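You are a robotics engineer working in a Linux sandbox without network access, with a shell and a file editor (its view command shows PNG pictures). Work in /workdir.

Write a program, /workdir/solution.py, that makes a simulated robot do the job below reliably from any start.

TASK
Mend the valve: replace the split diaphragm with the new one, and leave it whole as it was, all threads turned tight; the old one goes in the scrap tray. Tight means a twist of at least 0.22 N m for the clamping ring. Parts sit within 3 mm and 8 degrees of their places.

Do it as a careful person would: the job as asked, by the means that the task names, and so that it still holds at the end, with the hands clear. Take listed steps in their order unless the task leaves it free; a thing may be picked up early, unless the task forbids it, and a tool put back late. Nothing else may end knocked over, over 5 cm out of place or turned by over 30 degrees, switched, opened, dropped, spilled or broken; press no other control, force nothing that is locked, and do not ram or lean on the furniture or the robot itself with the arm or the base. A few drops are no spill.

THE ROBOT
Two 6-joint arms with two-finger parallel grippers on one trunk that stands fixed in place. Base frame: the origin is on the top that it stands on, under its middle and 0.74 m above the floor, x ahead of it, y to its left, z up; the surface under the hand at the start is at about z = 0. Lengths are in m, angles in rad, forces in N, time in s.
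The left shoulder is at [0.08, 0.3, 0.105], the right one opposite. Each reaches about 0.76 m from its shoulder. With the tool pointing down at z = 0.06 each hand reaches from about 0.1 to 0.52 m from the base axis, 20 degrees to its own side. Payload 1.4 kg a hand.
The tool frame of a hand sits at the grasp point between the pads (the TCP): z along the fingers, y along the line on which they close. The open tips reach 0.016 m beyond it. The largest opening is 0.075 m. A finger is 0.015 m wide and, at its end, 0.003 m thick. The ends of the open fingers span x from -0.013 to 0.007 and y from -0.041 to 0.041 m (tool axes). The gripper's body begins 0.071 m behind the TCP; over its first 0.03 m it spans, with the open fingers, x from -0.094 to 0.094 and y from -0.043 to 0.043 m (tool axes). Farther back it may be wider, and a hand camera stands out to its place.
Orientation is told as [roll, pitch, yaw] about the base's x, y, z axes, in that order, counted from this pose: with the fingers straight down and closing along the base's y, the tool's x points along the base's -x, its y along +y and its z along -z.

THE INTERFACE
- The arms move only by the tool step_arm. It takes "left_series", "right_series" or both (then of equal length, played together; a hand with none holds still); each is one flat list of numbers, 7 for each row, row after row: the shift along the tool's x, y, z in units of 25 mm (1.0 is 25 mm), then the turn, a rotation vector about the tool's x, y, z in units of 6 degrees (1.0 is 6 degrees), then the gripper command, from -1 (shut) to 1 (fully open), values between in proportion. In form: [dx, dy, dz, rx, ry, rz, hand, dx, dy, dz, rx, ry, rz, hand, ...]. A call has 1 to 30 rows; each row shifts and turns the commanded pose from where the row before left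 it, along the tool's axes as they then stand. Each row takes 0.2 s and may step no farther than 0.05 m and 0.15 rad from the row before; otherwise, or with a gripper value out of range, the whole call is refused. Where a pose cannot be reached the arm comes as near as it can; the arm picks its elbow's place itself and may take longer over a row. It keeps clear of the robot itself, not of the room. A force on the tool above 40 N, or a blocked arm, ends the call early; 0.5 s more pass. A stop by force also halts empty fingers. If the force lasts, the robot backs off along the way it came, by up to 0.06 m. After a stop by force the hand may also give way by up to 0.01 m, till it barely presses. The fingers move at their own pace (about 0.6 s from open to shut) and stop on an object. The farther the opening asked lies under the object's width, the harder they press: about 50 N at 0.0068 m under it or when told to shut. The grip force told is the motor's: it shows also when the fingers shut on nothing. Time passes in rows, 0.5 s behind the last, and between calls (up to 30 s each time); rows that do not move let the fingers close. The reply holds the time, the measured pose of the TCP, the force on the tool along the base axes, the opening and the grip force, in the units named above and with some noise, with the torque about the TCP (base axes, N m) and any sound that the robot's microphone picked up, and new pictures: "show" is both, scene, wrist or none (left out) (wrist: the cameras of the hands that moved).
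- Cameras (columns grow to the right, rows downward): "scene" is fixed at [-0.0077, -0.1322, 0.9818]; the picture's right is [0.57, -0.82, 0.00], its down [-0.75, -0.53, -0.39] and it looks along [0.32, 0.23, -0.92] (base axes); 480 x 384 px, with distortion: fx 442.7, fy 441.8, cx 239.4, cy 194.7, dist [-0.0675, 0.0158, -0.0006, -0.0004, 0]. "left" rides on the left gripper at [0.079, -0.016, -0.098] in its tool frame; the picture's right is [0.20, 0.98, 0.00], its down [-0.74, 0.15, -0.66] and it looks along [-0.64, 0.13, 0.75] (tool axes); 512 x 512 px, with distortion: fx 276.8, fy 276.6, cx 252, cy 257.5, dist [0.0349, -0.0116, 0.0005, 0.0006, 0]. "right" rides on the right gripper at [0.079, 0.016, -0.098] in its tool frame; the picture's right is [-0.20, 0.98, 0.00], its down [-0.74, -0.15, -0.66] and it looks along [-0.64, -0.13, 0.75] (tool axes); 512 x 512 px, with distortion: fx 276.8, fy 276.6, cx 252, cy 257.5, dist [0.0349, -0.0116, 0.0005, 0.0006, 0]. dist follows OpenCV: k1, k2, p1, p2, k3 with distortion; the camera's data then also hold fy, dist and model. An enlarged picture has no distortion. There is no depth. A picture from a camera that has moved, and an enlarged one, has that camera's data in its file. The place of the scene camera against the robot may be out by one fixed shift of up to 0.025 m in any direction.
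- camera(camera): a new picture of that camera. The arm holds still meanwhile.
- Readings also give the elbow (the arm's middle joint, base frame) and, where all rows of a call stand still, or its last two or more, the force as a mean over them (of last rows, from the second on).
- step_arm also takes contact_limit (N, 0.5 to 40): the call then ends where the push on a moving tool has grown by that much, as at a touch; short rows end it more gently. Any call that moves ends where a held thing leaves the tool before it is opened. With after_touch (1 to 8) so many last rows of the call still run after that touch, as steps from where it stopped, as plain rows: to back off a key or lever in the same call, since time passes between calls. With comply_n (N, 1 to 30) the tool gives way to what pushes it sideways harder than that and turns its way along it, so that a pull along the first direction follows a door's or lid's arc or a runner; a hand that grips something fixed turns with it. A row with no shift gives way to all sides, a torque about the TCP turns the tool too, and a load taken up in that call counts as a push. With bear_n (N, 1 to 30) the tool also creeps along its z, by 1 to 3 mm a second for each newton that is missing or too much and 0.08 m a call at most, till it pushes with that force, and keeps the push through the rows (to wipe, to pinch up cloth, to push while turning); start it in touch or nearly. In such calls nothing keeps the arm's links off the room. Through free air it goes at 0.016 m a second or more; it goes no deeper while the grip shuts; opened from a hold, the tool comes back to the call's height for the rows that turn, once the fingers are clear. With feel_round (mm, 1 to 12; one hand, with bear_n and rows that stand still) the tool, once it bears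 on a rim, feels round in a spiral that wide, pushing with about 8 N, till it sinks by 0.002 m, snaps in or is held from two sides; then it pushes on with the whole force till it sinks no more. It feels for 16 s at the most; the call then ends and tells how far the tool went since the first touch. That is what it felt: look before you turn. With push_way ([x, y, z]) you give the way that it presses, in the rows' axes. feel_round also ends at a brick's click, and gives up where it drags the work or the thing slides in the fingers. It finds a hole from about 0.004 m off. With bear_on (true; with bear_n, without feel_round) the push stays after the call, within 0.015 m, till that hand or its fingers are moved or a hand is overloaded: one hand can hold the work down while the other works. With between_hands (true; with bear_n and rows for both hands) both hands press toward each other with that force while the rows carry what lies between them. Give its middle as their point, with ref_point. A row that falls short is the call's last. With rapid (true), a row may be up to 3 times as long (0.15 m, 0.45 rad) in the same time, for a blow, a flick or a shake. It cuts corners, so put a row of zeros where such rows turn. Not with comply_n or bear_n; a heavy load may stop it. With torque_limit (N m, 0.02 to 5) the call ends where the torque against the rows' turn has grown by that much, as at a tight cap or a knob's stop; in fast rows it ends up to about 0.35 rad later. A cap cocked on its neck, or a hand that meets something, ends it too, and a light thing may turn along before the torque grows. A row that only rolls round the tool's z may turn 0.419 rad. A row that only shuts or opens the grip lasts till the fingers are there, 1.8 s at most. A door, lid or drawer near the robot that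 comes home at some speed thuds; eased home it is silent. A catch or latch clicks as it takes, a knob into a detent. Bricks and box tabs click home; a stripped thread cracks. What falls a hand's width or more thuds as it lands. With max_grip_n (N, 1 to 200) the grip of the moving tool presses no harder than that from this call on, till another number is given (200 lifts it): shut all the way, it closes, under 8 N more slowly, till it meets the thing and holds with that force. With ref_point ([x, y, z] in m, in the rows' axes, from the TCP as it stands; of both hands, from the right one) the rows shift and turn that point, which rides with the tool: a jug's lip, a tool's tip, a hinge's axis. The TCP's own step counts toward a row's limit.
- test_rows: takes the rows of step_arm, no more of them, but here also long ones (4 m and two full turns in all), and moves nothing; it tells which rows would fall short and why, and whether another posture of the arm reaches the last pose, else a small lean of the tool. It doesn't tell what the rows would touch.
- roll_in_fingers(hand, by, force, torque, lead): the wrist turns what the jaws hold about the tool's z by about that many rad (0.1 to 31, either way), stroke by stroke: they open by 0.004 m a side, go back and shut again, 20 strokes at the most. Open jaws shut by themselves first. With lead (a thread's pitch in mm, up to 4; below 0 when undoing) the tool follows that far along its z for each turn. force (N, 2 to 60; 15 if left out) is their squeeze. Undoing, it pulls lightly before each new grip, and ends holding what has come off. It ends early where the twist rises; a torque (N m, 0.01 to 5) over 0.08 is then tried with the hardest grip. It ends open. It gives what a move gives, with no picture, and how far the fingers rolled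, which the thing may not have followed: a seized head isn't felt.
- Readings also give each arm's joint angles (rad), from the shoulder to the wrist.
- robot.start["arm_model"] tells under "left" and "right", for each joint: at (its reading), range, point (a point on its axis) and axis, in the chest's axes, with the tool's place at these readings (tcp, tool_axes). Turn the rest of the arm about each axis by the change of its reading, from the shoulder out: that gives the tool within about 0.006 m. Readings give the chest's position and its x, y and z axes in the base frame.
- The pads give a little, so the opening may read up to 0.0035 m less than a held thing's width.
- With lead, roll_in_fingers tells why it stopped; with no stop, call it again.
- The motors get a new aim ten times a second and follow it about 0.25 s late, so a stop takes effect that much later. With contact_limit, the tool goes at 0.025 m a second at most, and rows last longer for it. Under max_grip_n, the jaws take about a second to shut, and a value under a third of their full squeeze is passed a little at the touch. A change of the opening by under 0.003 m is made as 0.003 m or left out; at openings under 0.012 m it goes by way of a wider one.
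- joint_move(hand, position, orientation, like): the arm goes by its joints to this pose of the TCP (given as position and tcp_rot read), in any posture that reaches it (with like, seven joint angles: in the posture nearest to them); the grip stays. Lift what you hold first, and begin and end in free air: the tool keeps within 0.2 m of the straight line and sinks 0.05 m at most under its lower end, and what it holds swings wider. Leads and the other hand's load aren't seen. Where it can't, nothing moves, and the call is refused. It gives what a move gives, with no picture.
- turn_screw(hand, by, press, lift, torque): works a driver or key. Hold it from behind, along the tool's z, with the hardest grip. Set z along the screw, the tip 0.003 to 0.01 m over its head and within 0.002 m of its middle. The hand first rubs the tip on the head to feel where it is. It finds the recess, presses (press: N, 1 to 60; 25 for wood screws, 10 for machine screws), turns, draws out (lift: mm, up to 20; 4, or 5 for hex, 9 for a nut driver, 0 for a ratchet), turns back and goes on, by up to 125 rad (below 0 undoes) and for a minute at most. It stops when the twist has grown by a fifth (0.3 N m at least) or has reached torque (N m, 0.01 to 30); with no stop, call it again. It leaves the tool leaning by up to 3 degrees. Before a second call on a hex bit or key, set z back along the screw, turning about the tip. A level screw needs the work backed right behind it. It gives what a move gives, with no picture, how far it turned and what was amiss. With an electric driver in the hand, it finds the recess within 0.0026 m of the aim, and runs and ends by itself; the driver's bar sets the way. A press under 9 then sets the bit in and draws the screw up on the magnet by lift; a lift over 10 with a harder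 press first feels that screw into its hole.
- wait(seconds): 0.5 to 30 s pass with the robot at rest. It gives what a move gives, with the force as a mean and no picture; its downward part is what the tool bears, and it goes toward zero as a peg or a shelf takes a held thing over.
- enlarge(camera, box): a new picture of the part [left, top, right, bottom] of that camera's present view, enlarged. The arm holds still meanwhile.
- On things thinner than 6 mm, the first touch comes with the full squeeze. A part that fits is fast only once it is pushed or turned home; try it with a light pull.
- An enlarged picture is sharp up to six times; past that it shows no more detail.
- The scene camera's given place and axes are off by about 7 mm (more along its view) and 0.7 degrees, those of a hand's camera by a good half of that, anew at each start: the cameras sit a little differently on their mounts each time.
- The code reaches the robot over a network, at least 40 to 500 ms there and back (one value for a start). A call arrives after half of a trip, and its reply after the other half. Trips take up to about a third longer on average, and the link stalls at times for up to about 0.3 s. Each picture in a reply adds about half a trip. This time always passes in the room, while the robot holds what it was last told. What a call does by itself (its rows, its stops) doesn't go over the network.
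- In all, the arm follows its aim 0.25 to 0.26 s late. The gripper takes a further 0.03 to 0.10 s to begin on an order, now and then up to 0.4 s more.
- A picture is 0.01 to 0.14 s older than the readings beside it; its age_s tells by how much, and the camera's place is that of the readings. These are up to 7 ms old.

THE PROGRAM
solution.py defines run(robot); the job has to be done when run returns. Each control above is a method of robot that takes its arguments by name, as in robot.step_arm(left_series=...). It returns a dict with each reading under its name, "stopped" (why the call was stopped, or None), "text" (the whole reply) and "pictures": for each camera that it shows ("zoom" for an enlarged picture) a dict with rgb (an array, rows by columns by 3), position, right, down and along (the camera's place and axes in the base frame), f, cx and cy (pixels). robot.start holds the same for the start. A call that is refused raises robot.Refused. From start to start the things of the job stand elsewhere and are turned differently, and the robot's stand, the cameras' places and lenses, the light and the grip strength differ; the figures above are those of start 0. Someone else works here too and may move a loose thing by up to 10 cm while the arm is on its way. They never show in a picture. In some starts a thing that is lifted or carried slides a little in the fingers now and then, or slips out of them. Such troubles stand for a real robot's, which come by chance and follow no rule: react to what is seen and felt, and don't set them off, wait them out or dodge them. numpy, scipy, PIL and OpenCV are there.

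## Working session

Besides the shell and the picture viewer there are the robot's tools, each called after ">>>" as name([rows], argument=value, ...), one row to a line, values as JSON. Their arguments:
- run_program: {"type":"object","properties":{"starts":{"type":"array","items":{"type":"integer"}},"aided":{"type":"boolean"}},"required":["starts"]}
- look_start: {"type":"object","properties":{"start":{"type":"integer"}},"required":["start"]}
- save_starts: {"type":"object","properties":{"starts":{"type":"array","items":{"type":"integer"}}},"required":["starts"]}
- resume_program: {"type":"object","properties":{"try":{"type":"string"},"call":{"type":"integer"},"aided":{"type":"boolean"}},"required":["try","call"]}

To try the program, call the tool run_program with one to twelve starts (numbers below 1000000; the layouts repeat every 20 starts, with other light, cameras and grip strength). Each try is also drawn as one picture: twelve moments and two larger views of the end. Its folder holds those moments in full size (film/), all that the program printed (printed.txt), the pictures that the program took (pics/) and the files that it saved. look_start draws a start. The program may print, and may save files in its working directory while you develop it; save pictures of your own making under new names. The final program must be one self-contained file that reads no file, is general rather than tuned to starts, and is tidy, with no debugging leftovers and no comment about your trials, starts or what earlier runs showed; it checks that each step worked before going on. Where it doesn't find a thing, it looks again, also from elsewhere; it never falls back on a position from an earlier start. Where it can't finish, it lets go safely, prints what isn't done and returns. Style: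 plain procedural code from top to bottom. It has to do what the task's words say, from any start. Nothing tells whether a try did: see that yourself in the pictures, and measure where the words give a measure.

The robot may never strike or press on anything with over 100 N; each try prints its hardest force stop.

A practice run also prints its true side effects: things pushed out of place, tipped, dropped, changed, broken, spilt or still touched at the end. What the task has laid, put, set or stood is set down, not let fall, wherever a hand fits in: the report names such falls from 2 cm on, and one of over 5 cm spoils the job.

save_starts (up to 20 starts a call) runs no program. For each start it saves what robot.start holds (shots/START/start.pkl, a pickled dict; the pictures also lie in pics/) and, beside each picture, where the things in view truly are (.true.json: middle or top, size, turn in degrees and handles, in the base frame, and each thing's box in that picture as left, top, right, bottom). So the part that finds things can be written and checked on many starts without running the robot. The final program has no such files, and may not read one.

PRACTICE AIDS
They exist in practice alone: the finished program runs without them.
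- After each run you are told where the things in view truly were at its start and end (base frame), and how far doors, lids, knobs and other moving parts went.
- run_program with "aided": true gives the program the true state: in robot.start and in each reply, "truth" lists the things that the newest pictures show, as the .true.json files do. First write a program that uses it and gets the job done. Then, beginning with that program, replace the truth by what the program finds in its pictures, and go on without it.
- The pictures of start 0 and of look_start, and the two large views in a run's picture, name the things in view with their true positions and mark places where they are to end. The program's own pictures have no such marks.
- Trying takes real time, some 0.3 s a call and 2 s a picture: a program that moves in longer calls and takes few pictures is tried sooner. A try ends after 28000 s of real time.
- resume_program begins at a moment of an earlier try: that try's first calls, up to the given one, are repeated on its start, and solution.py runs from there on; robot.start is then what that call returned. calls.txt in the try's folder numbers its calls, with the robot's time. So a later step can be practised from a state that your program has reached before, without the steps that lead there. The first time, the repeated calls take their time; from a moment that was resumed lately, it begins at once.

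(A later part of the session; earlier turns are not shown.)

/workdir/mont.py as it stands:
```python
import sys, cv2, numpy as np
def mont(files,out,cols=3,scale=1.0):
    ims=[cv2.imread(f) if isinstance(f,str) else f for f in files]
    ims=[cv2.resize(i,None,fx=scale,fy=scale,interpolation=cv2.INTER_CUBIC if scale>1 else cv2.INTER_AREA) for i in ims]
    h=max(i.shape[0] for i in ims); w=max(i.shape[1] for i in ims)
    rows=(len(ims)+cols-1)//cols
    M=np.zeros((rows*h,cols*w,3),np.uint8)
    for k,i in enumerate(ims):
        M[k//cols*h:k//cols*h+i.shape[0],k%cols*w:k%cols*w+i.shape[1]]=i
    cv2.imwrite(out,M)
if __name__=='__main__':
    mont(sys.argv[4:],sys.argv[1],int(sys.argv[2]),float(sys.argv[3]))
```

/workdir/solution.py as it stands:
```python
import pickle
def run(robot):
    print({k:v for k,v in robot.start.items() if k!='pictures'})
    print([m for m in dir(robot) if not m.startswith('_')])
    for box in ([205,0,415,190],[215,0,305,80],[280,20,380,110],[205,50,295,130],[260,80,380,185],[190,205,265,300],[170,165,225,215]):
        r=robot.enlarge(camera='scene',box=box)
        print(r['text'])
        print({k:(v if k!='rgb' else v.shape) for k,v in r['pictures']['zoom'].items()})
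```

View /workdir/v/a.png

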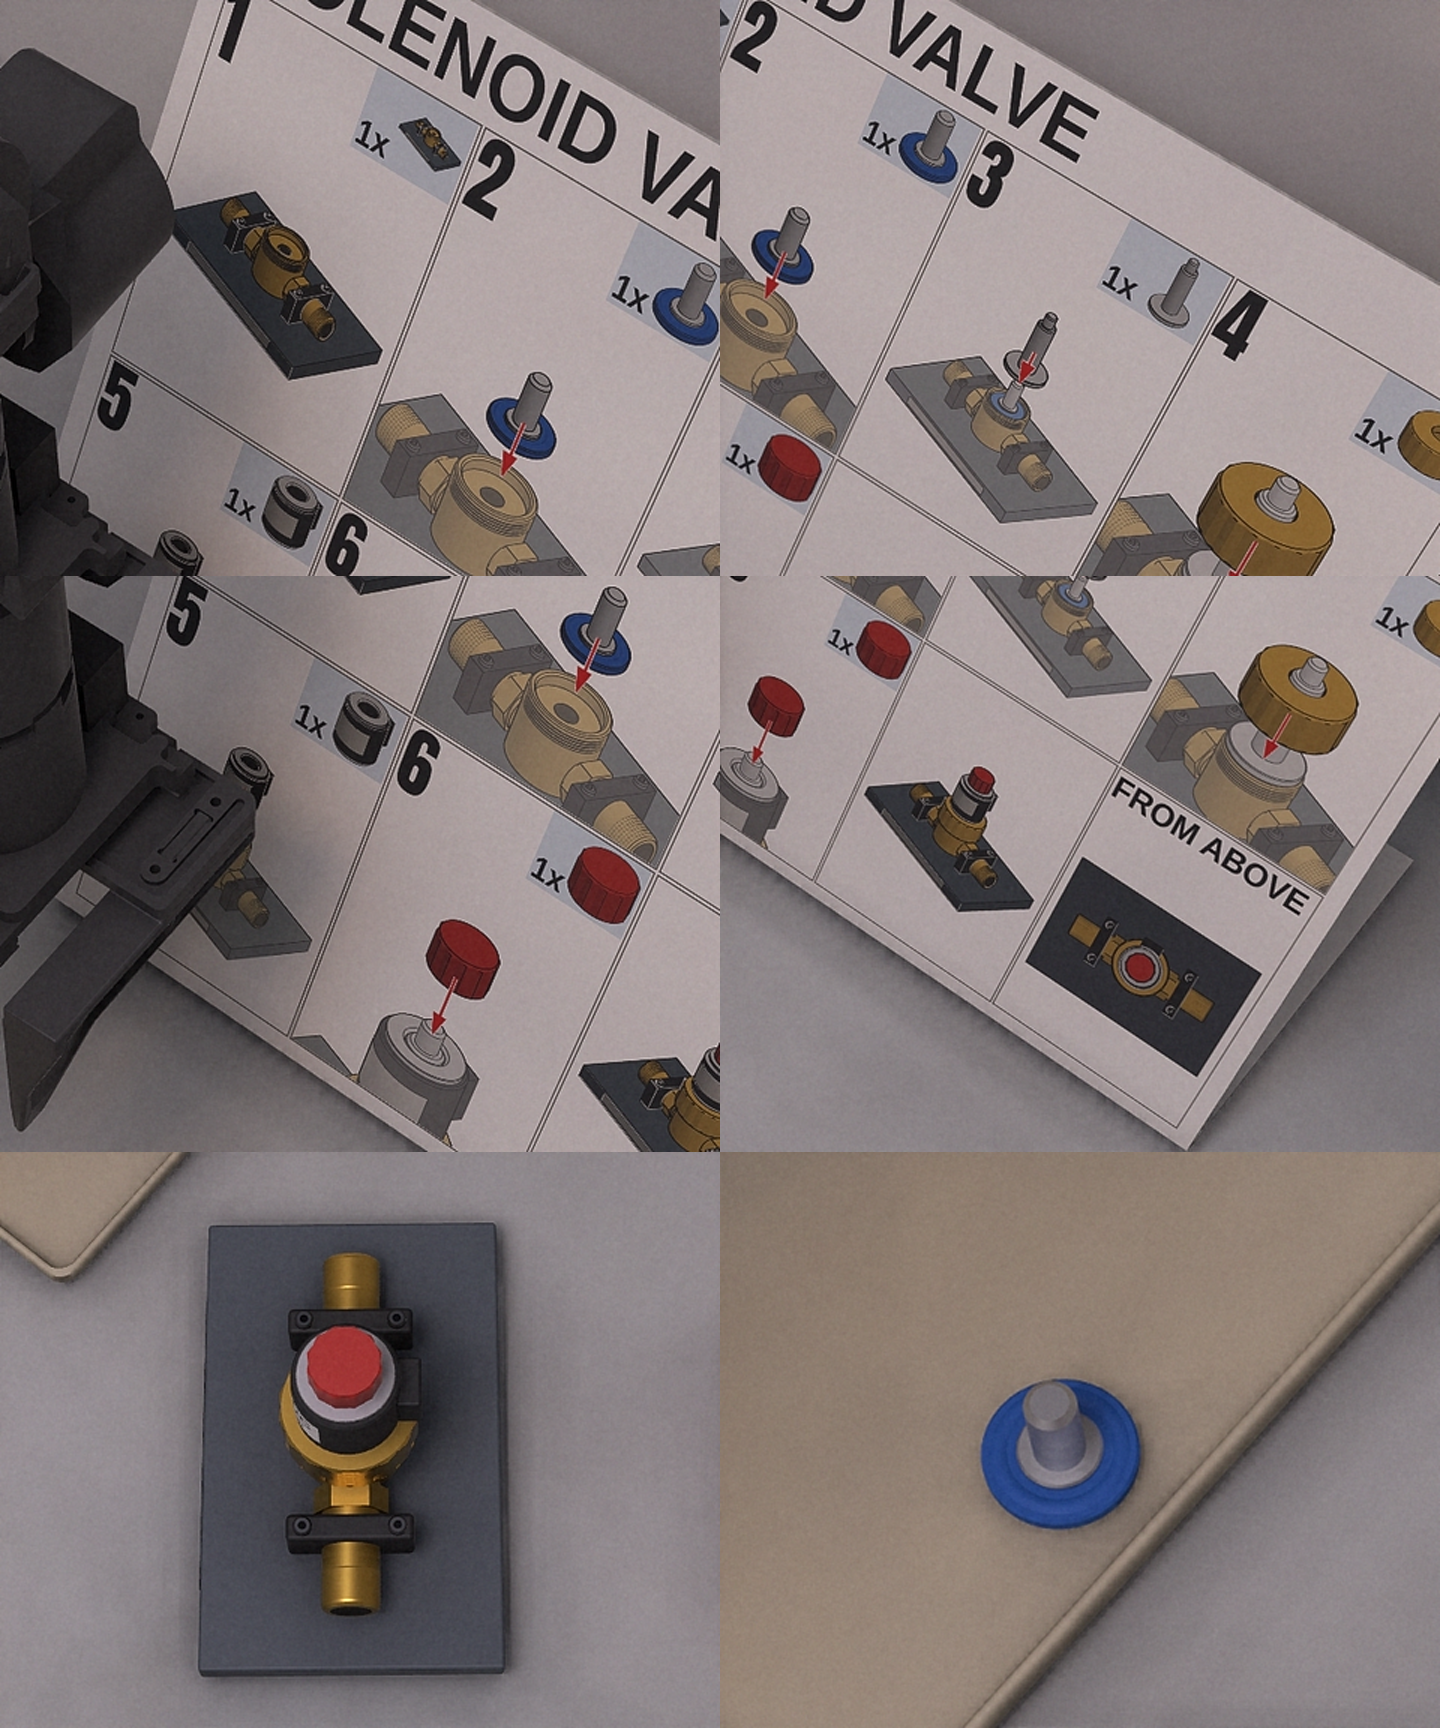

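```bash
cd /workdir; python3 mont.py v/a.png 4 1.0 $(for i in $(seq 0 19); do echo shots/$i/pics/000_scene.png; done); python3 - <<'EOF'
import json,pickle
for s in range(20):
    t=json.load(open(f'shots/{s}/pics/000_scene.true.json'))['things']
    st=pickle.load(open(f'shots/{s}/start.pkl','rb'))
    print(s, st['left_position'],st['right_position'], st['pictures']['scene']['position'], st['chest position'])
    for x in t:
        if 'centre' in x: print('    ',x['name'][:20].ljust(20),x['centre'],x['size'],x['yaw'],x['foot_top_z'])
EOF
```

```text
0 [0.397, 0.294, 0.1176] [0.3981, -0.2935, 0.1251] [-0.0077 -0.1322  0.9818] [0.0001, -0.0002, 0.105]
     returned valve body  [0.198, 0.054, 0.024] [0.17, 0.11, 0.048] -145.0 [0.0, 0.048]
     new diaphragm        [0.281, 0.202, 0.019] [0.033, 0.033, 0.028] 41.0 [0.005, 0.033]
     solenoid coil        [0.2, 0.051, 0.077] [0.038, 0.045, 0.037] -145.0 [0.059, 0.096]
     clamping ring        [0.198, 0.054, 0.049] [0.05, 0.05, 0.02] -145.0 [0.039, 0.059]
     coil cap             [0.198, 0.054, 0.104] [0.026, 0.026, 0.014] -145.0 [0.097, 0.111]
     valve repair tray    [0.298, 0.293, 0.006] [0.24, 0.21, 0.011] -94.0 [0.0, 0.011]
     scrap tray           [0.306, -0.139, 0.014] [0.13, 0.11, 0.028] -61.0 [0.0, 0.028]
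     solenoid valve leafl [0.603, 0.131, 0.133] [0.42, 0.193, 0.265] -94.0 [0.0, 0.265]
1 [0.3981, 0.2944, 0.1066] [0.3975, -0.2943, 0.1248] [ 0.0674 -0.1845  0.9157] [-0.0, 0.0, 0.105]
     returned valve body  [0.281, 0.124, 0.024] [0.17, 0.11, 0.048] -76.0 [0.0, 0.048]
     new diaphragm        [0.325, 0.375, 0.019] [0.033, 0.033, 0.028] 85.0 [0.005, 0.033]
     solenoid coil        [0.284, 0.125, 0.077] [0.038, 0.045, 0.037] -76.0 [0.059, 0.096]
     clamping ring        [0.281, 0.124, 0.049] [0.05, 0.05, 0.02] -76.0 [0.039, 0.059]
     coil cap             [0.281, 0.124, 0.104] [0.026, 0.026, 0.014] -76.0 [0.097, 0.111]
     valve repair tray    [0.303, 0.4, 0.006] [0.24, 0.21, 0.011] -78.0 [0.0, 0.011]
     scrap tray           [0.339, -0.08, 0.014] [0.13, 0.11, 0.028] -82.0 [0.0, 0.028]
     solenoid valve leafl [0.579, 0.09, 0.133] [0.42, 0.193, 0.265] -80.0 [0.0, 0.265]
2 [0.3981, 0.294, 0.1174] [0.3974, -0.2943, 0.1246] [-0.3432 -0.5287  0.4855] [-0.0, 0.0001, 0.105]
     returned valve body  [0.223, 0.108, 0.024] [0.17, 0.11, 0.048] -63.0 [0.0, 0.048]
     new diaphragm        [0.285, 0.361, 0.019] [0.033, 0.033, 0.028] 56.0 [0.005, 0.033]
     solenoid coil        [0.226, 0.11, 0.077] [0.038, 0.045, 0.037] -63.0 [0.059, 0.096]
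     clamping ring        [0.223, 0.108, 0.049] [0.05, 0.05, 0.02] -63.0 [0.039, 0.059]
     coil cap             [0.223, 0.108, 0.104] [0.026, 0.026, 0.014] -63.0 [0.097, 0.111]
     valve repair tray    [0.317, 0.378, 0.006] [0.24, 0.21, 0.011] -98.0 [0.0, 0.011]
     solenoid valve leafl [0.587, 0.232, 0.133] [0.42, 0.193, 0.265] -95.0 [0.0, 0.265]
     scrap tray           [0.369, -0.112, 0.014] [0.13, 0.11, 0.028] -109.0 [0.0, 0.028]
3 [0.3976, 0.2942, 0.1175] [0.398, -0.2952, 0.1249] [ 0.1039 -0.0334  0.9201] [0.0001, 0.0, 0.105]
     returned valve body  [0.291, 0.114, 0.024] [0.17, 0.11, 0.048] -105.0 [0.0, 0.048]
     new diaphragm        [0.309, 0.26, 0.019] [0.033, 0.033, 0.028] -44.0 [0.005, 0.033]
     solenoid coil        [0.295, 0.113, 0.077] [0.038, 0.045, 0.037] -105.0 [0.059, 0.096]
     clamping ring        [0.291, 0.114, 0.049] [0.05, 0.05, 0.02] -105.0 [0.039, 0.059]
     coil cap             [0.291, 0.114, 0.104] [0.026, 0.026, 0.014] -105.0 [0.097, 0.111]
     valve repair tray    [0.337, 0.356, 0.006] [0.24, 0.21, 0.011] -92.0 [0.0, 0.011]
     scrap tray           [0.334, -0.111, 0.014] [0.13, 0.11, 0.028] -91.0 [0.0, 0.028]
     solenoid valve leafl [0.609, 0.058, 0.133] [0.42, 0.193, 0.265] -89.0 [0.0, 0.265]
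4 [0.3969, 0.2933, 0.1307] [0.3961, -0.2956, 0.1265] [-0.1208 -0.575   1.0459] [-0.0002, 0.0002, 0.105]
     returned valve body  [0.343, 0.201, 0.024] [0.17, 0.11, 0.048] -115.0 [0.0, 0.048]
     new diaphragm        [0.32, 0.403, 0.019] [0.033, 0.033, 0.028] 50.0 [0.005, 0.033]
     solenoid coil        [0.347, 0.199, 0.077] [0.038, 0.045, 0.037] -115.0 [0.059, 0.096]
     clamping ring        [0.343, 0.201, 0.049] [0.05, 0.05, 0.02] -115.0 [0.039, 0.059]
     coil cap             [0.343, 0.201, 0.104] [0.026, 0.026, 0.014] -115.0 [0.097, 0.111]
     valve repair tray    [0.342, 0.496, 0.006] [0.24, 0.21, 0.011] -104.0 [0.0, 0.011]
     solenoid valve leafl [0.626, 0.174, 0.133] [0.42, 0.193, 0.265] -89.0 [0.0, 0.265]
     scrap tray           [0.361, -0.027, 0.014] [0.13, 0.11, 0.028] -58.0 [0.0, 0.028]
5 [0.3971, 0.2939, 0.1174] [0.3971, -0.2942, 0.1254] [-0.1157 -0.3927  0.7692] [-0.0, 0.0002, 0.105]
     returned valve body  [0.354, 0.085, 0.024] [0.17, 0.11, 0.048] -95.0 [0.0, 0.048]
     new diaphragm        [0.334, 0.234, 0.019] [0.033, 0.033, 0.028] -91.0 [0.005, 0.033]
     solenoid coil        [0.358, 0.084, 0.077] [0.038, 0.045, 0.037] -95.0 [0.059, 0.096]
     clamping ring        [0.354, 0.085, 0.049] [0.05, 0.05, 0.02] -95.0 [0.039, 0.059]
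     coil cap             [0.354, 0.085, 0.104] [0.026, 0.026, 0.014] -95.0 [0.097, 0.111]
     valve repair tray    [0.33, 0.324, 0.006] [0.24, 0.21, 0.011] -96.0 [0.0, 0.011]
     scrap tray           [0.315, -0.194, 0.014] [0.13, 0.11, 0.028] -95.0 [0.0, 0.028]
     solenoid valve leafl [0.565, 0.15, 0.133] [0.42, 0.193, 0.265] -90.0 [0.0, 0.265]
6 [0.3958, 0.2942, 0.1171] [0.398, -0.2945, 0.1251] [ 0.0013 -0.5372  0.7435] [-0.0001, -0.0, 0.105]
     returned valve body  [0.274, 0.144, 0.024] [0.17, 0.11, 0.048] -148.0 [0.0, 0.048]
     new diaphragm        [0.307, 0.296, 0.019] [0.033, 0.033, 0.028] -154.0 [0.005, 0.033]
     solenoid coil        [0.276, 0.141, 0.077] [0.038, 0.045, 0.037] -148.0 [0.059, 0.096]
     clamping ring        [0.274, 0.144, 0.049] [0.05, 0.05, 0.02] -148.0 [0.039, 0.059]
     coil cap             [0.274, 0.144, 0.104] [0.026, 0.026, 0.014] -148.0 [0.097, 0.111]
     solenoid valve leafl [0.564, 0.286, 0.133] [0.42, 0.193, 0.265] -88.0 [0.0, 0.265]
     valve repair tray    [0.294, 0.393, 0.006] [0.24, 0.21, 0.011] -76.0 [0.0, 0.011]
     scrap tray           [0.358, -0.106, 0.014] [0.13, 0.11, 0.028] -62.0 [0.0, 0.028]
7 [0.3971, 0.2941, 0.1165] [0.398, -0.294, 0.1247] [ 0.1337 -0.4228  0.8146] [-0.0002, -0.0, 0.1051]
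     returned valve body  [0.276, 0.147, 0.024] [0.17, 0.11, 0.048] -145.0 [0.0, 0.048]
     new diaphragm        [0.305, 0.415, 0.019] [0.033, 0.033, 0.028] 134.0 [0.005, 0.033]
     solenoid coil        [0.278, 0.144, 0.077] [0.038, 0.045, 0.037] -145.0 [0.059, 0.096]
     clamping ring        [0.276, 0.147, 0.049] [0.05, 0.05, 0.02] -145.0 [0.039, 0.059]
     coil cap             [0.276, 0.147, 0.104] [0.026, 0.026, 0.014] -145.0 [0.097, 0.111]
     solenoid valve leafl [0.583, 0.154, 0.133] [0.42, 0.193, 0.265] -80.0 [0.0, 0.265]
     valve repair tray    [0.295, 0.467, 0.006] [0.24, 0.21, 0.011] -79.0 [0.0, 0.011]
     scrap tray           [0.312, -0.077, 0.014] [0.13, 0.11, 0.028] -109.0 [0.0, 0.028]
8 [0.3972, 0.2936, 0.1176] [0.3973, -0.2946, 0.125] [ 0.1129 -0.5014  0.7277] [-0.0001, 0.0, 0.1051]
     returned valve body  [0.409, 0.169, 0.024] [0.17, 0.11, 0.048] -108.0 [0.0, 0.048]
     new diaphragm        [0.314, 0.411, 0.019] [0.033, 0.033, 0.028] 49.0 [0.005, 0.033]
     solenoid coil        [0.413, 0.168, 0.077] [0.038, 0.045, 0.037] -108.0 [0.059, 0.096]
     clamping ring        [0.409, 0.169, 0.049] [0.05, 0.05, 0.02] -108.0 [0.039, 0.059]
     coil cap             [0.409, 0.169, 0.104] [0.026, 0.026, 0.014] -108.0 [0.097, 0.111]
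     valve repair tray    [0.337, 0.448, 0.006] [0.24, 0.21, 0.011] -77.0 [0.0, 0.011]
     solenoid valve leafl [0.611, 0.213, 0.133] [0.42, 0.193, 0.265] -87.0 [0.0, 0.265]
     scrap tray           [0.34, -0.099, 0.014] [0.13, 0.11, 0.028] -119.0 [0.0, 0.028]
9 [0.3977, 0.2939, 0.1173] [0.3983, -0.2943, 0.1248] [0.0339 0.2128 0.929 ] [-0.0001, 0.0, 0.105]
     returned valve body  [0.235, 0.01, 0.024] [0.17, 0.11, 0.048] -48.0 [0.0, 0.048]
     new diaphragm        [0.307, 0.174, 0.019] [0.033, 0.033, 0.028] -63.0 [0.005, 0.033]
     solenoid coil        [0.238, 0.013, 0.077] [0.038, 0.045, 0.037] -48.0 [0.059, 0.096]
     clamping ring        [0.235, 0.01, 0.049] [0.05, 0.05, 0.02] -48.0 [0.039, 0.059]
     coil cap             [0.235, 0.01, 0.104] [0.026, 0.026, 0.014] -48.0 [0.097, 0.111]
     valve repair tray    [0.299, 0.258, 0.006] [0.24, 0.21, 0.011] -87.0 [0.0, 0.011]
     scrap tray           [0.256, -0.246, 0.014] [0.13, 0.11, 0.028] -71.0 [0.0, 0.028]
     solenoid valve leafl [0.537, 0.123, 0.133] [0.42, 0.193, 0.265] -88.0 [0.0, 0.265]
10 [0.3971, 0.2934, 0.1107] [0.3978, -0.2948, 0.1242] [ 0.101  -0.1443  0.9667] [0.0002, 0.0002, 0.105]
     returned valve body  [0.197, 0.073, 0.024] [0.17, 0.11, 0.048] -39.0 [0.0, 0.048]
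     new diaphragm        [0.338, 0.365, 0.019] [0.033, 0.033, 0.028] -37.0 [0.005, 0.033]
     solenoid coil        [0.199, 0.076, 0.077] [0.038, 0.045, 0.037] -39.0 [0.059, 0.096]
     clamping ring        [0.197, 0.073, 0.049] [0.05, 0.05, 0.02] -39.0 [0.039, 0.059]
     coil cap             [0.197, 0.073, 0.104] [0.026, 0.026, 0.014] -39.0 [0.097, 0.111]
     valve repair tray    [0.367, 0.389, 0.006] [0.24, 0.21, 0.011] -84.0 [0.0, 0.011]
     scrap tray           [0.374, -0.141, 0.014] [0.13, 0.11, 0.028] -57.0 [0.0, 0.028]
     solenoid valve leafl [0.619, 0.131, 0.133] [0.42, 0.193, 0.265] -93.0 [0.0, 0.265]
11 [0.397, 0.2936, 0.1174] [0.398, -0.2942, 0.1248] [-0.1145 -0.2935  0.8419] [0.0, -0.0001, 0.105]
     returned valve body  [0.219, 0.066, 0.024] [0.17, 0.11, 0.048] -133.0 [0.0, 0.048]
     new diaphragm        [0.333, 0.329, 0.019] [0.033, 0.033, 0.028] -8.0 [0.005, 0.033]
     solenoid coil        [0.222, 0.064, 0.077] [0.038, 0.045, 0.037] -133.0 [0.059, 0.096]
     clamping ring        [0.219, 0.066, 0.049] [0.05, 0.05, 0.02] -133.0 [0.039, 0.059]
     coil cap             [0.219, 0.066, 0.104] [0.026, 0.026, 0.014] -133.0 [0.097, 0.111]
     valve repair tray    [0.353, 0.354, 0.006] [0.24, 0.21, 0.011] -84.0 [0.0, 0.011]
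     scrap tray           [0.297, -0.205, 0.014] [0.13, 0.11, 0.028] -52.0 [0.0, 0.028]
     solenoid valve leafl [0.575, -0.014, 0.133] [0.42, 0.193, 0.265] -91.0 [0.0, 0.265]
12 [0.3977, 0.294, 0.1176] [0.3979, -0.2947, 0.1249] [0.1046 0.0173 0.9766] [-0.0, -0.0002, 0.1048]
     returned valve body  [0.23, 0.05, 0.024] [0.17, 0.11, 0.048] -71.0 [0.0, 0.048]
     new diaphragm        [0.366, 0.34, 0.019] [0.033, 0.033, 0.028] -29.0 [0.005, 0.033]
     solenoid coil        [0.234, 0.051, 0.077] [0.038, 0.045, 0.037] -71.0 [0.059, 0.096]
     clamping ring        [0.23, 0.05, 0.049] [0.05, 0.05, 0.02] -71.0 [0.039, 0.059]
     coil cap             [0.23, 0.05, 0.104] [0.026, 0.026, 0.014] -71.0 [0.097, 0.111]
     valve repair tray    [0.37, 0.362, 0.006] [0.24, 0.21, 0.011] -82.0 [0.0, 0.011]
     scrap tray           [0.308, -0.209, 0.014] [0.13, 0.11, 0.028] -102.0 [0.0, 0.028]
     solenoid valve leafl [0.588, -0.032, 0.133] [0.42, 0.193, 0.265] -90.0 [0.0, 0.265]
13 [0.3975, 0.2948, 0.1173] [0.3978, -0.2938, 0.1249] [-0.0104 -0.075   0.9992] [0.0, 0.0, 0.105]
     returned valve body  [0.177, 0.068, 0.024] [0.17, 0.11, 0.048] -38.0 [0.0, 0.048]
     new diaphragm        [0.295, 0.333, 0.019] [0.033, 0.033, 0.028] -117.0 [0.005, 0.033]
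     solenoid coil        [0.179, 0.071, 0.077] [0.038, 0.045, 0.037] -38.0 [0.059, 0.096]
     clamping ring        [0.177, 0.068, 0.049] [0.05, 0.05, 0.02] -38.0 [0.039, 0.059]
     coil cap             [0.177, 0.068, 0.104] [0.026, 0.026, 0.014] -38.0 [0.097, 0.111]
     solenoid valve leafl [0.522, 0.205, 0.133] [0.42, 0.193, 0.265] -89.0 [0.0, 0.265]
     valve repair tray    [0.295, 0.361, 0.006] [0.24, 0.21, 0.011] -91.0 [0.0, 0.011]
     scrap tray           [0.31, -0.133, 0.014] [0.13, 0.11, 0.028] -109.0 [0.0, 0.028]
14 [0.3975, 0.2934, 0.121] [0.3977, -0.2941, 0.1252] [ 0.0496 -0.0517  0.9556] [-0.0001, 0.0001, 0.105]
     returned valve body  [0.341, 0.096, 0.024] [0.17, 0.11, 0.048] -85.0 [0.0, 0.048]
     new diaphragm        [0.24, 0.358, 0.019] [0.033, 0.033, 0.028] 149.0 [0.005, 0.033]
     solenoid coil        [0.344, 0.096, 0.077] [0.038, 0.045, 0.037] -85.0 [0.059, 0.096]
     clamping ring        [0.341, 0.096, 0.049] [0.05, 0.05, 0.02] -85.0 [0.039, 0.059]
     coil cap             [0.341, 0.096, 0.104] [0.026, 0.026, 0.014] -85.0 [0.097, 0.111]
     valve repair tray    [0.253, 0.367, 0.006] [0.24, 0.21, 0.011] -99.0 [0.0, 0.011]
     scrap tray           [0.272, -0.145, 0.014] [0.13, 0.11, 0.028] -102.0 [0.0, 0.028]
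     solenoid valve leafl [0.536, 0.0, 0.133] [0.42, 0.193, 0.265] -89.0 [0.0, 0.265]
15 [0.3977, 0.2941, 0.1172] [0.3986, -0.2944, 0.1246] [-0.012  -0.36    0.8136] [-0.0, -0.0, 0.105]
     returned valve body  [0.316, 0.151, 0.024] [0.17, 0.11, 0.048] -137.0 [0.0, 0.048]
     new diaphragm        [0.276, 0.41, 0.019] [0.033, 0.033, 0.028] 140.0 [0.005, 0.033]
     solenoid coil        [0.318, 0.149, 0.077] [0.038, 0.045, 0.037] -137.0 [0.059, 0.096]
     clamping ring        [0.316, 0.151, 0.049] [0.05, 0.05, 0.02] -137.0 [0.039, 0.059]
     coil cap             [0.316, 0.151, 0.104] [0.026, 0.026, 0.014] -137.0 [0.097, 0.111]
     valve repair tray    [0.283, 0.451, 0.006] [0.24, 0.21, 0.011] -87.0 [0.0, 0.011]
     solenoid valve leafl [0.548, 0.108, 0.133] [0.42, 0.193, 0.265] -95.0 [0.0, 0.265]
     scrap tray           [0.321, -0.087, 0.014] [0.13, 0.11, 0.028] -108.0 [0.0, 0.028]
16 [0.3975, 0.2946, 0.1159] [0.3978, -0.2935, 0.1246] [ 0.0581 -0.0832  0.8899] [0.0001, -0.0002, 0.1051]
     returned valve body  [0.402, 0.082, 0.024] [0.17, 0.11, 0.048] -55.0 [0.0, 0.048]
     new diaphragm        [0.258, 0.244, 0.019] [0.033, 0.033, 0.028] -92.0 [0.005, 0.033]
     solenoid coil        [0.405, 0.084, 0.077] [0.038, 0.045, 0.037] -55.0 [0.059, 0.096]
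     clamping ring        [0.402, 0.082, 0.049] [0.05, 0.05, 0.02] -55.0 [0.039, 0.059]
     coil cap             [0.402, 0.082, 0.104] [0.026, 0.026, 0.014] -55.0 [0.097, 0.111]
     valve repair tray    [0.32, 0.323, 0.006] [0.24, 0.21, 0.011] -92.0 [0.0, 0.011]
     scrap tray           [0.299, -0.141, 0.014] [0.13, 0.11, 0.028] -118.0 [0.0, 0.028]
     solenoid valve leafl [0.622, 0.027, 0.133] [0.42, 0.193, 0.265] -91.0 [0.0, 0.265]
17 [0.3967, 0.2937, 0.1177] [0.3979, -0.2947, 0.1251] [-0.1775 -0.4503  0.6171] [-0.0, 0.0, 0.1051]
     returned valve body  [0.303, 0.153, 0.024] [0.17, 0.11, 0.048] -41.0 [0.0, 0.048]
     new diaphragm        [0.301, 0.459, 0.019] [0.033, 0.033, 0.028] 143.0 [0.005, 0.033]
     solenoid coil        [0.306, 0.155, 0.077] [0.038, 0.045, 0.037] -41.0 [0.059, 0.096]
     clamping ring        [0.303, 0.153, 0.049] [0.05, 0.05, 0.02] -41.0 [0.039, 0.059]
     coil cap             [0.303, 0.153, 0.104] [0.026, 0.026, 0.014] -41.0 [0.097, 0.111]
     valve repair tray    [0.328, 0.465, 0.006] [0.24, 0.21, 0.011] -81.0 [0.0, 0.011]
     scrap tray           [0.331, -0.108, 0.014] [0.13, 0.11, 0.028] -119.0 [0.0, 0.028]
     solenoid valve leafl [0.596, 0.143, 0.133] [0.42, 0.193, 0.265] -96.0 [0.0, 0.265]
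18 [0.3975, 0.2943, 0.1173] [0.3981, -0.2942, 0.1242] [-0.1191 -0.04    1.3184] [0.0001, 0.0, 0.1051]
     returned valve body  [0.275, 0.189, 0.024] [0.17, 0.11, 0.048] -73.0 [0.0, 0.048]
     new diaphragm        [0.158, 0.394, 0.019] [0.033, 0.033, 0.028] -100.0 [0.005, 0.033]
     solenoid coil        [0.279, 0.19, 0.077] [0.038, 0.045, 0.037] -73.0 [0.059, 0.096]
     clamping ring        [0.275, 0.189, 0.049] [0.05, 0.05, 0.02] -73.0 [0.039, 0.059]
     coil cap             [0.275, 0.189, 0.104] [0.026, 0.026, 0.014] -73.0 [0.097, 0.111]
     solenoid valve leafl [0.526, 0.219, 0.133] [0.42, 0.193, 0.265] -89.0 [0.0, 0.265]
     valve repair tray    [0.211, 0.483, 0.006] [0.24, 0.21, 0.011] -95.0 [0.0, 0.011]
     scrap tray           [0.205, -0.057, 0.014] [0.13, 0.11, 0.028] -114.0 [0.0, 0.028]
19 [0.398, 0.2935, 0.1175] [0.3979, -0.2941, 0.1252] [ 0.0156 -0.0569  0.9204] [0.0002, -0.0, 0.1051]
     returned valve body  [0.348, 0.1, 0.024] [0.17, 0.11, 0.048] -125.0 [0.0, 0.048]
     new diaphragm        [0.337, 0.347, 0.019] [0.033, 0.033, 0.028] 140.0 [0.005, 0.033]
     solenoid coil        [0.351, 0.098, 0.077] [0.038, 0.045, 0.037] -125.0 [0.059, 0.096]
     clamping ring        [0.348, 0.1, 0.049] [0.05, 0.05, 0.02] -125.0 [0.039, 0.059]
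     coil cap             [0.348, 0.1, 0.104] [0.026, 0.026, 0.014] -125.0 [0.097, 0.111]
     valve repair tray    [0.309, 0.382, 0.006] [0.24, 0.21, 0.011] -79.0 [0.0, 0.011]
     solenoid valve leafl [0.564, 0.168, 0.133] [0.42, 0.193, 0.265] -92.0 [0.0, 0.265]
     scrap tray           [0.332, -0.122, 0.014] [0.13, 0.11, 0.028] -124.0 [0.0, 0.028]
```

View /workdir/v/a.png

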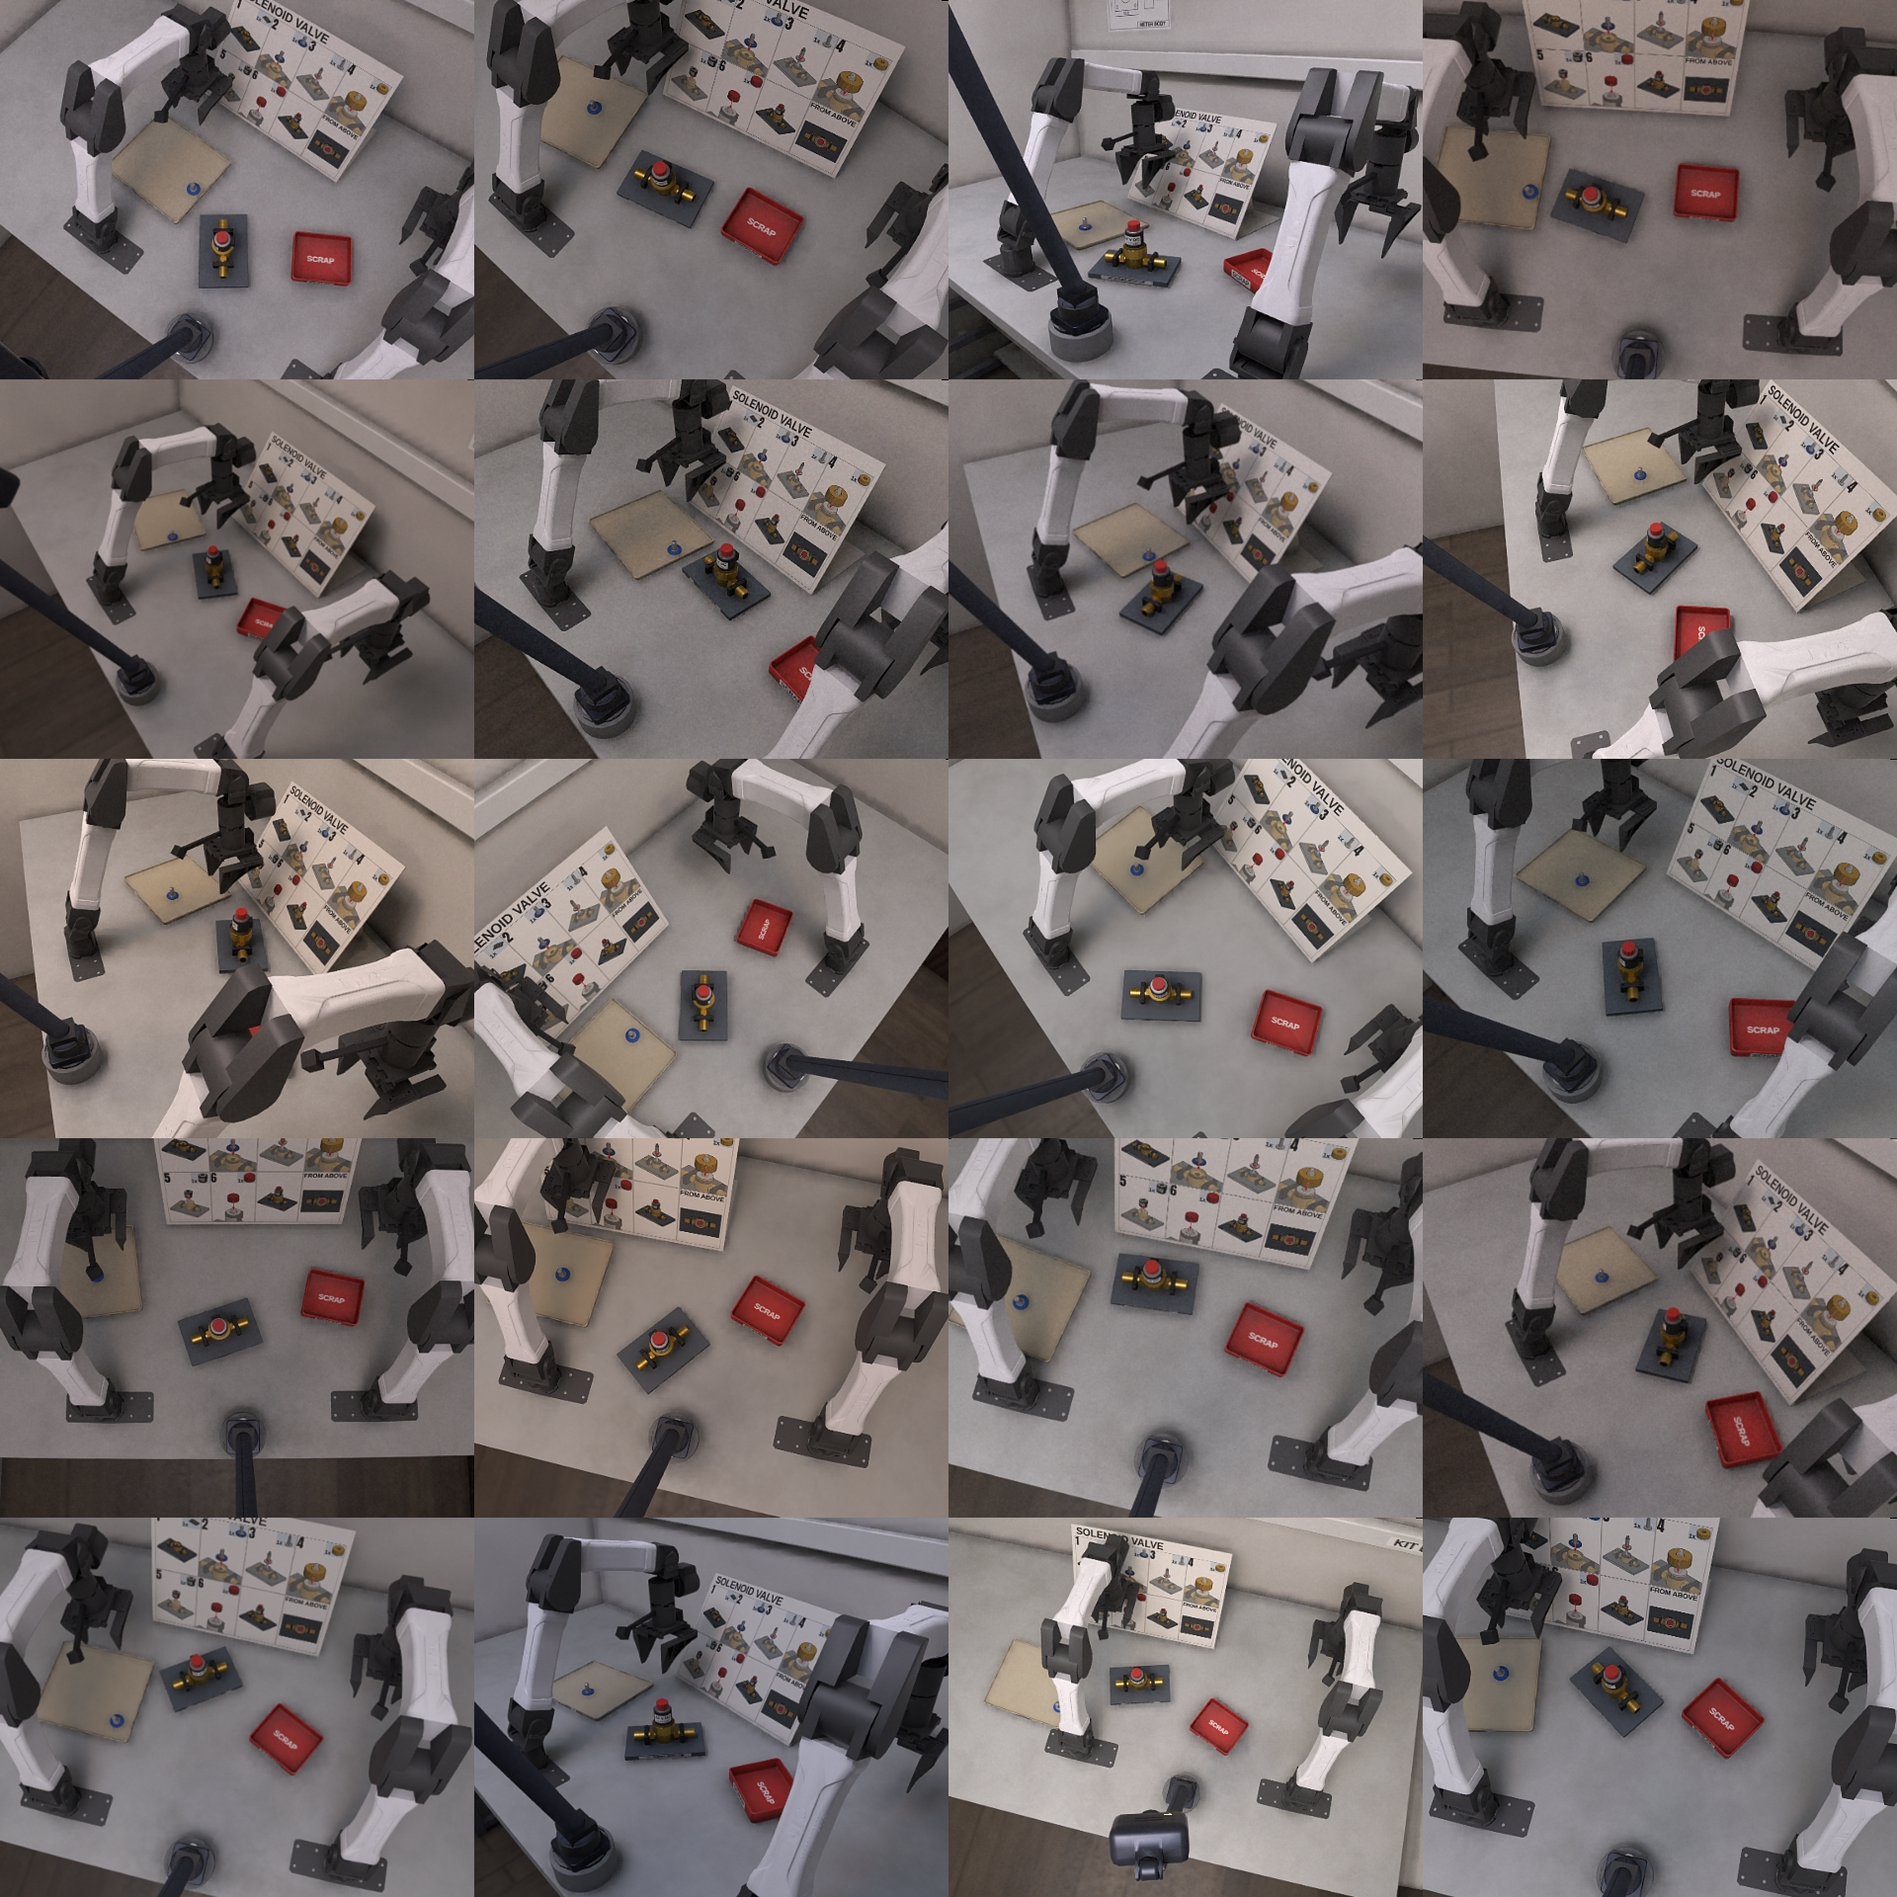

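```bash
cd /workdir; cat > lib0.py <<'EOF'
import numpy as np, pickle, os
from scipy.spatial.transform import Rotation as Rot
np.set_printoptions(precision=4,suppress=True,linewidth=200)
DOWN=np.diag([-1.,1.,-1.])
def pose(r,h='left'):
    return np.array(r[h+'_position']), Rot.from_euler('xyz',r[h+'_tcp_rot']).as_matrix()@DOWN
def rpy(R): return Rot.from_matrix(R@DOWN).as_euler('xyz')
def ori(yaw,pitch=0,roll=0): return Rot.from_euler('xyz',[roll,pitch,yaw]).as_matrix()@DOWN
def rows(p0,R0,p1,R1,g,step=0.03,turn=0.12):
    rv=Rot.from_matrix(R0.T@R1).as_rotvec()
    n=int(max(1,np.ceil(np.linalg.norm(p1-p0)/step),np.ceil(np.linalg.norm(rv)/turn)))
    out=[];R=R0
    for i in range(n):
        out+=list(R.T@(p1-p0)/n/0.025)+list(rv/n/np.radians(6))+[g]
        R=R@Rot.from_rotvec(rv/n).as_matrix()
    return [float(x) for x in out]
def brief(r,h='left'):
    return f"t={r['clock']} p={r[h+'_position']} rot={r[h+'_tcp_rot']} F={r[h+'_wrist_force']} T={r[h+'_wrist_torque']} w={r[h+'_width']} ff={r[h+'_finger_force']} q={r[h+'_joint angles']} stop={r['stopped']}"
EOF
cat lib0.py > solution.py; cat >> solution.py <<'EOF'
def run(robot):
    print(os.getcwd(), os.listdir('.'), os.path.exists('/workdir/lib0.py'))
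    r=robot.start
    p,R=pose(r)
    print(brief(r))
    for k in range(3):
        r=robot.step_arm(left_series=[0,0,0,0,0,0,1]); print(brief(r))
    print(r['text'])
    yaw=np.arctan2(0.054-0.3,0.198-0.06)
    for tp,tR in [([0.33,0.294,0.17],ori(0)),([0.2,0.054,0.17],ori(yaw)),([0.2,0.054,0.15],ori(yaw))]:
        tp=np.array(tp)
        r=robot.step_arm(left_series=rows(p,R,tp,tR,1),show='both'); print(tp,rpy(tR)); print(brief(r))
        p,R=tp,tR
        r=robot.wait(seconds=1); print(brief(r))
    print(r['text'])
    for k in range(6):
        r=robot.step_arm(left_series=[0.04,0,0,0,0,0,1]); print(brief(r))
    for k in range(6):
        r=robot.step_arm(left_series=[-0.04,0,0,0,0,0,1]); print(brief(r))
    for k in range(6):
        r=robot.step_arm(left_series=[0,0.04,0,0,0,0,1]); print(brief(r))
    for k in range(6):
        r=robot.step_arm(left_series=[0,-0.04,0,0,0,0,1]); print(brief(r))
    for k in range(6):
        r=robot.step_arm(left_series=[0,0,0.04,0,0,0,1]); print(brief(r))
    for k in range(6):
        r=robot.step_arm(left_series=[0,0,-0.04,0,0,0,1]); print(brief(r))
    r=robot.camera(camera='left'); print(r['text'], r.keys())
    r=robot.enlarge(camera='left',box=[156,60,356,260]); print(r['text'], r.keys())
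    r=robot.step_arm(left_series=[0,0,0,0,0,0,-1],show='wrist'); print(brief(r))
    r=robot.enlarge(camera='left',box=[156,120,356,320]); print(r['text'], r.keys())
    print(robot.test_rows(left_series=[-4,0,0,0,0,0,1,-4,0,0,0,0,0,1]))
EOF
```

```text
(no output)
```

>>> run_program(starts=[0], aided=true)

```text
start 0: the program ran to its end; ended at 51 s after 50 calls; force stops 0; side effects: none; picture: runs/003_start0/film.png
truly, at the start (base frame, m): returned valve body middle [0.198, 0.054, 0.024], turned -145.0 degrees; new diaphragm middle [0.281, 0.202, 0.019], turned 41.0 degrees; solenoid coil middle [0.2, 0.051, 0.077], turned -145.0 degrees; clamping ring middle [0.198, 0.054, 0.049], turned -145.0 degrees; coil cap middle [0.198, 0.054, 0.104], turned -145.0 degrees; scrap tray top [0.306, -0.139, 0.004], turned -61.0 degrees; valve repair tray middle [0.298, 0.293, 0.006], turned -94.0 degrees; scrap tray middle [0.306, -0.139, 0.014], turned -61.0 degrees; solenoid valve leaflet middle [0.603, 0.131, 0.133], turned -94.0 degrees
truly, at the end (base frame, m): returned valve body middle [0.198, 0.054, 0.024], turned -145.0 degrees; new diaphragm middle [0.281, 0.202, 0.019], turned 41.0 degrees; solenoid coil middle [0.2, 0.051, 0.077], turned -145.0 degrees; clamping ring middle [0.198, 0.054, 0.049], turned -145.0 degrees; coil cap middle [0.198, 0.054, 0.104], turned -145.0 degrees; scrap tray top [0.306, -0.139, 0.004], turned -61.0 degrees; scrap tray middle [0.306, -0.139, 0.014], turned -61.0 degrees; valve repair tray middle [0.298, 0.293, 0.006], turned -94.0 degrees; solenoid valve leaflet middle [0.603, 0.131, 0.133], turned -94.0 degrees
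, 0.1487] rot=[-0.012, -0.007, -1.059] F=[-0.2, 0.7, 0.2] T=[-0.01, 0.0, -0.03] w=0.0749 ff=0.1 q=[1.049, 0.206, 0.0, 1.501, 1.426, 1.559, -0.01] stop=None
taken dict_keys(['stopped', 'text', 'taken', 'truth', 'pictures'])
2.57 times; it has an f, cx and cy of its own dict_keys(['stopped', 'text', '2.57 times; it has an f, cx and cy of its own', 'truth', 'pictures'])
t=50.0 p=[0.1989, 0.0551, 0.1491] rot=[-0.01, -0.001, -1.059] F=[-0.9, 2.0, -1.2] T=[0.0, 0.01, -0.02] w=0.0 ff=33.4 q=[1.051, 0.208, 0.0, 1.501, 1.433, 1.559, -0.01] stop=None
2.57 times; it has an f, cx and cy of its own dict_keys(['stopped', 'text', '2.57 times; it has an f, cx and cy of its own', 'truth', 'pictures'])
{'stopped': None, 'text': 'left hand would fall short: row 1, 2 (row 1: joint 4 at its end (1 is at the shoulder); short by 0.037 m and 0.0 rad; no clear posture reaches the last pose from here; it does with the tool turned by [-0.14, -0.506, 0.0] rad about the base axes)', 'left hand would fall short': 'row 1, 2 (row 1: joint 4 at its end (1 is at the shoulder); short by 0.037 m and 0.0 rad; no clear posture reaches the last pose from here; it does with the tool turned by [-0.14, -0.506, 0.0] rad about the base axes)', 'truth': [{'name': 'returned valve body', 'centre': [0.198, 0.054, 0.024], 'size': [0.17, 0.11, 0.048], 'yaw': -145.0, 'tilt': 0, 'foot_top_z': [0.0, 0.048]}, {'name': 'new diaphragm', 'centre': [0.281, 0.202, 0.019], 'size': [0.033, 0.033, 0.028], 'yaw': 41.0, 'tilt': 0, 'foot_top_z': [0.005, 0.033]}, {'name': 'solenoid coil', 'centre': [0.2, 0.051, 0.077], 'size': [0.038, 0.045, 0.037], 'yaw': -145.0, 'tilt': 0, 'foot_top_z': [0.059, 0.096]}, {'name': 'clamping ring', 'centre': [0.198, 0.054, 0.049], 'size': [0.05, 0.05, 0.02], 'yaw': -145.0, 'tilt': 0, 'foot_top_z': [0.039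, 0.059]}, {'name': 'coil cap', 'centre': [0.198, 0.054, 0.104], 'size': [0.026, 0.026, 0.014], 'yaw': -145.0, 'tilt': 0, 'foot_top_z': [0.097, 0.111]}, {'name': 'scrap tray', 'top': [0.306, -0.139, 0.004], 'size': [0.12, 0.1], 'yaw': -61.0}, {'name': 'scrap tray', 'centre': [0.306, -0.139, 0.014], 'size': [0.13, 0.11, 0.028], 'yaw': -61.0, 'tilt': 0, 'foot_top_z': [0.0, 0.028]}, {'name': 'valve repair tray', 'centre': [0.298, 0.293, 0.006], 'size': [0.24, 0.21, 0.011], 'yaw': -94.0, 'tilt': 0, 'foot_top_z': [0.0, 0.011]}, {'name': 'solenoid valve leaflet', 'centre': [0.603, 0.131, 0.133], 'size': [0.42, 0.193, 0.265], 'yaw': -94.0, 'tilt': 0, 'foot_top_z': [0.0, 0.265]}], 'pictures': {}}
```

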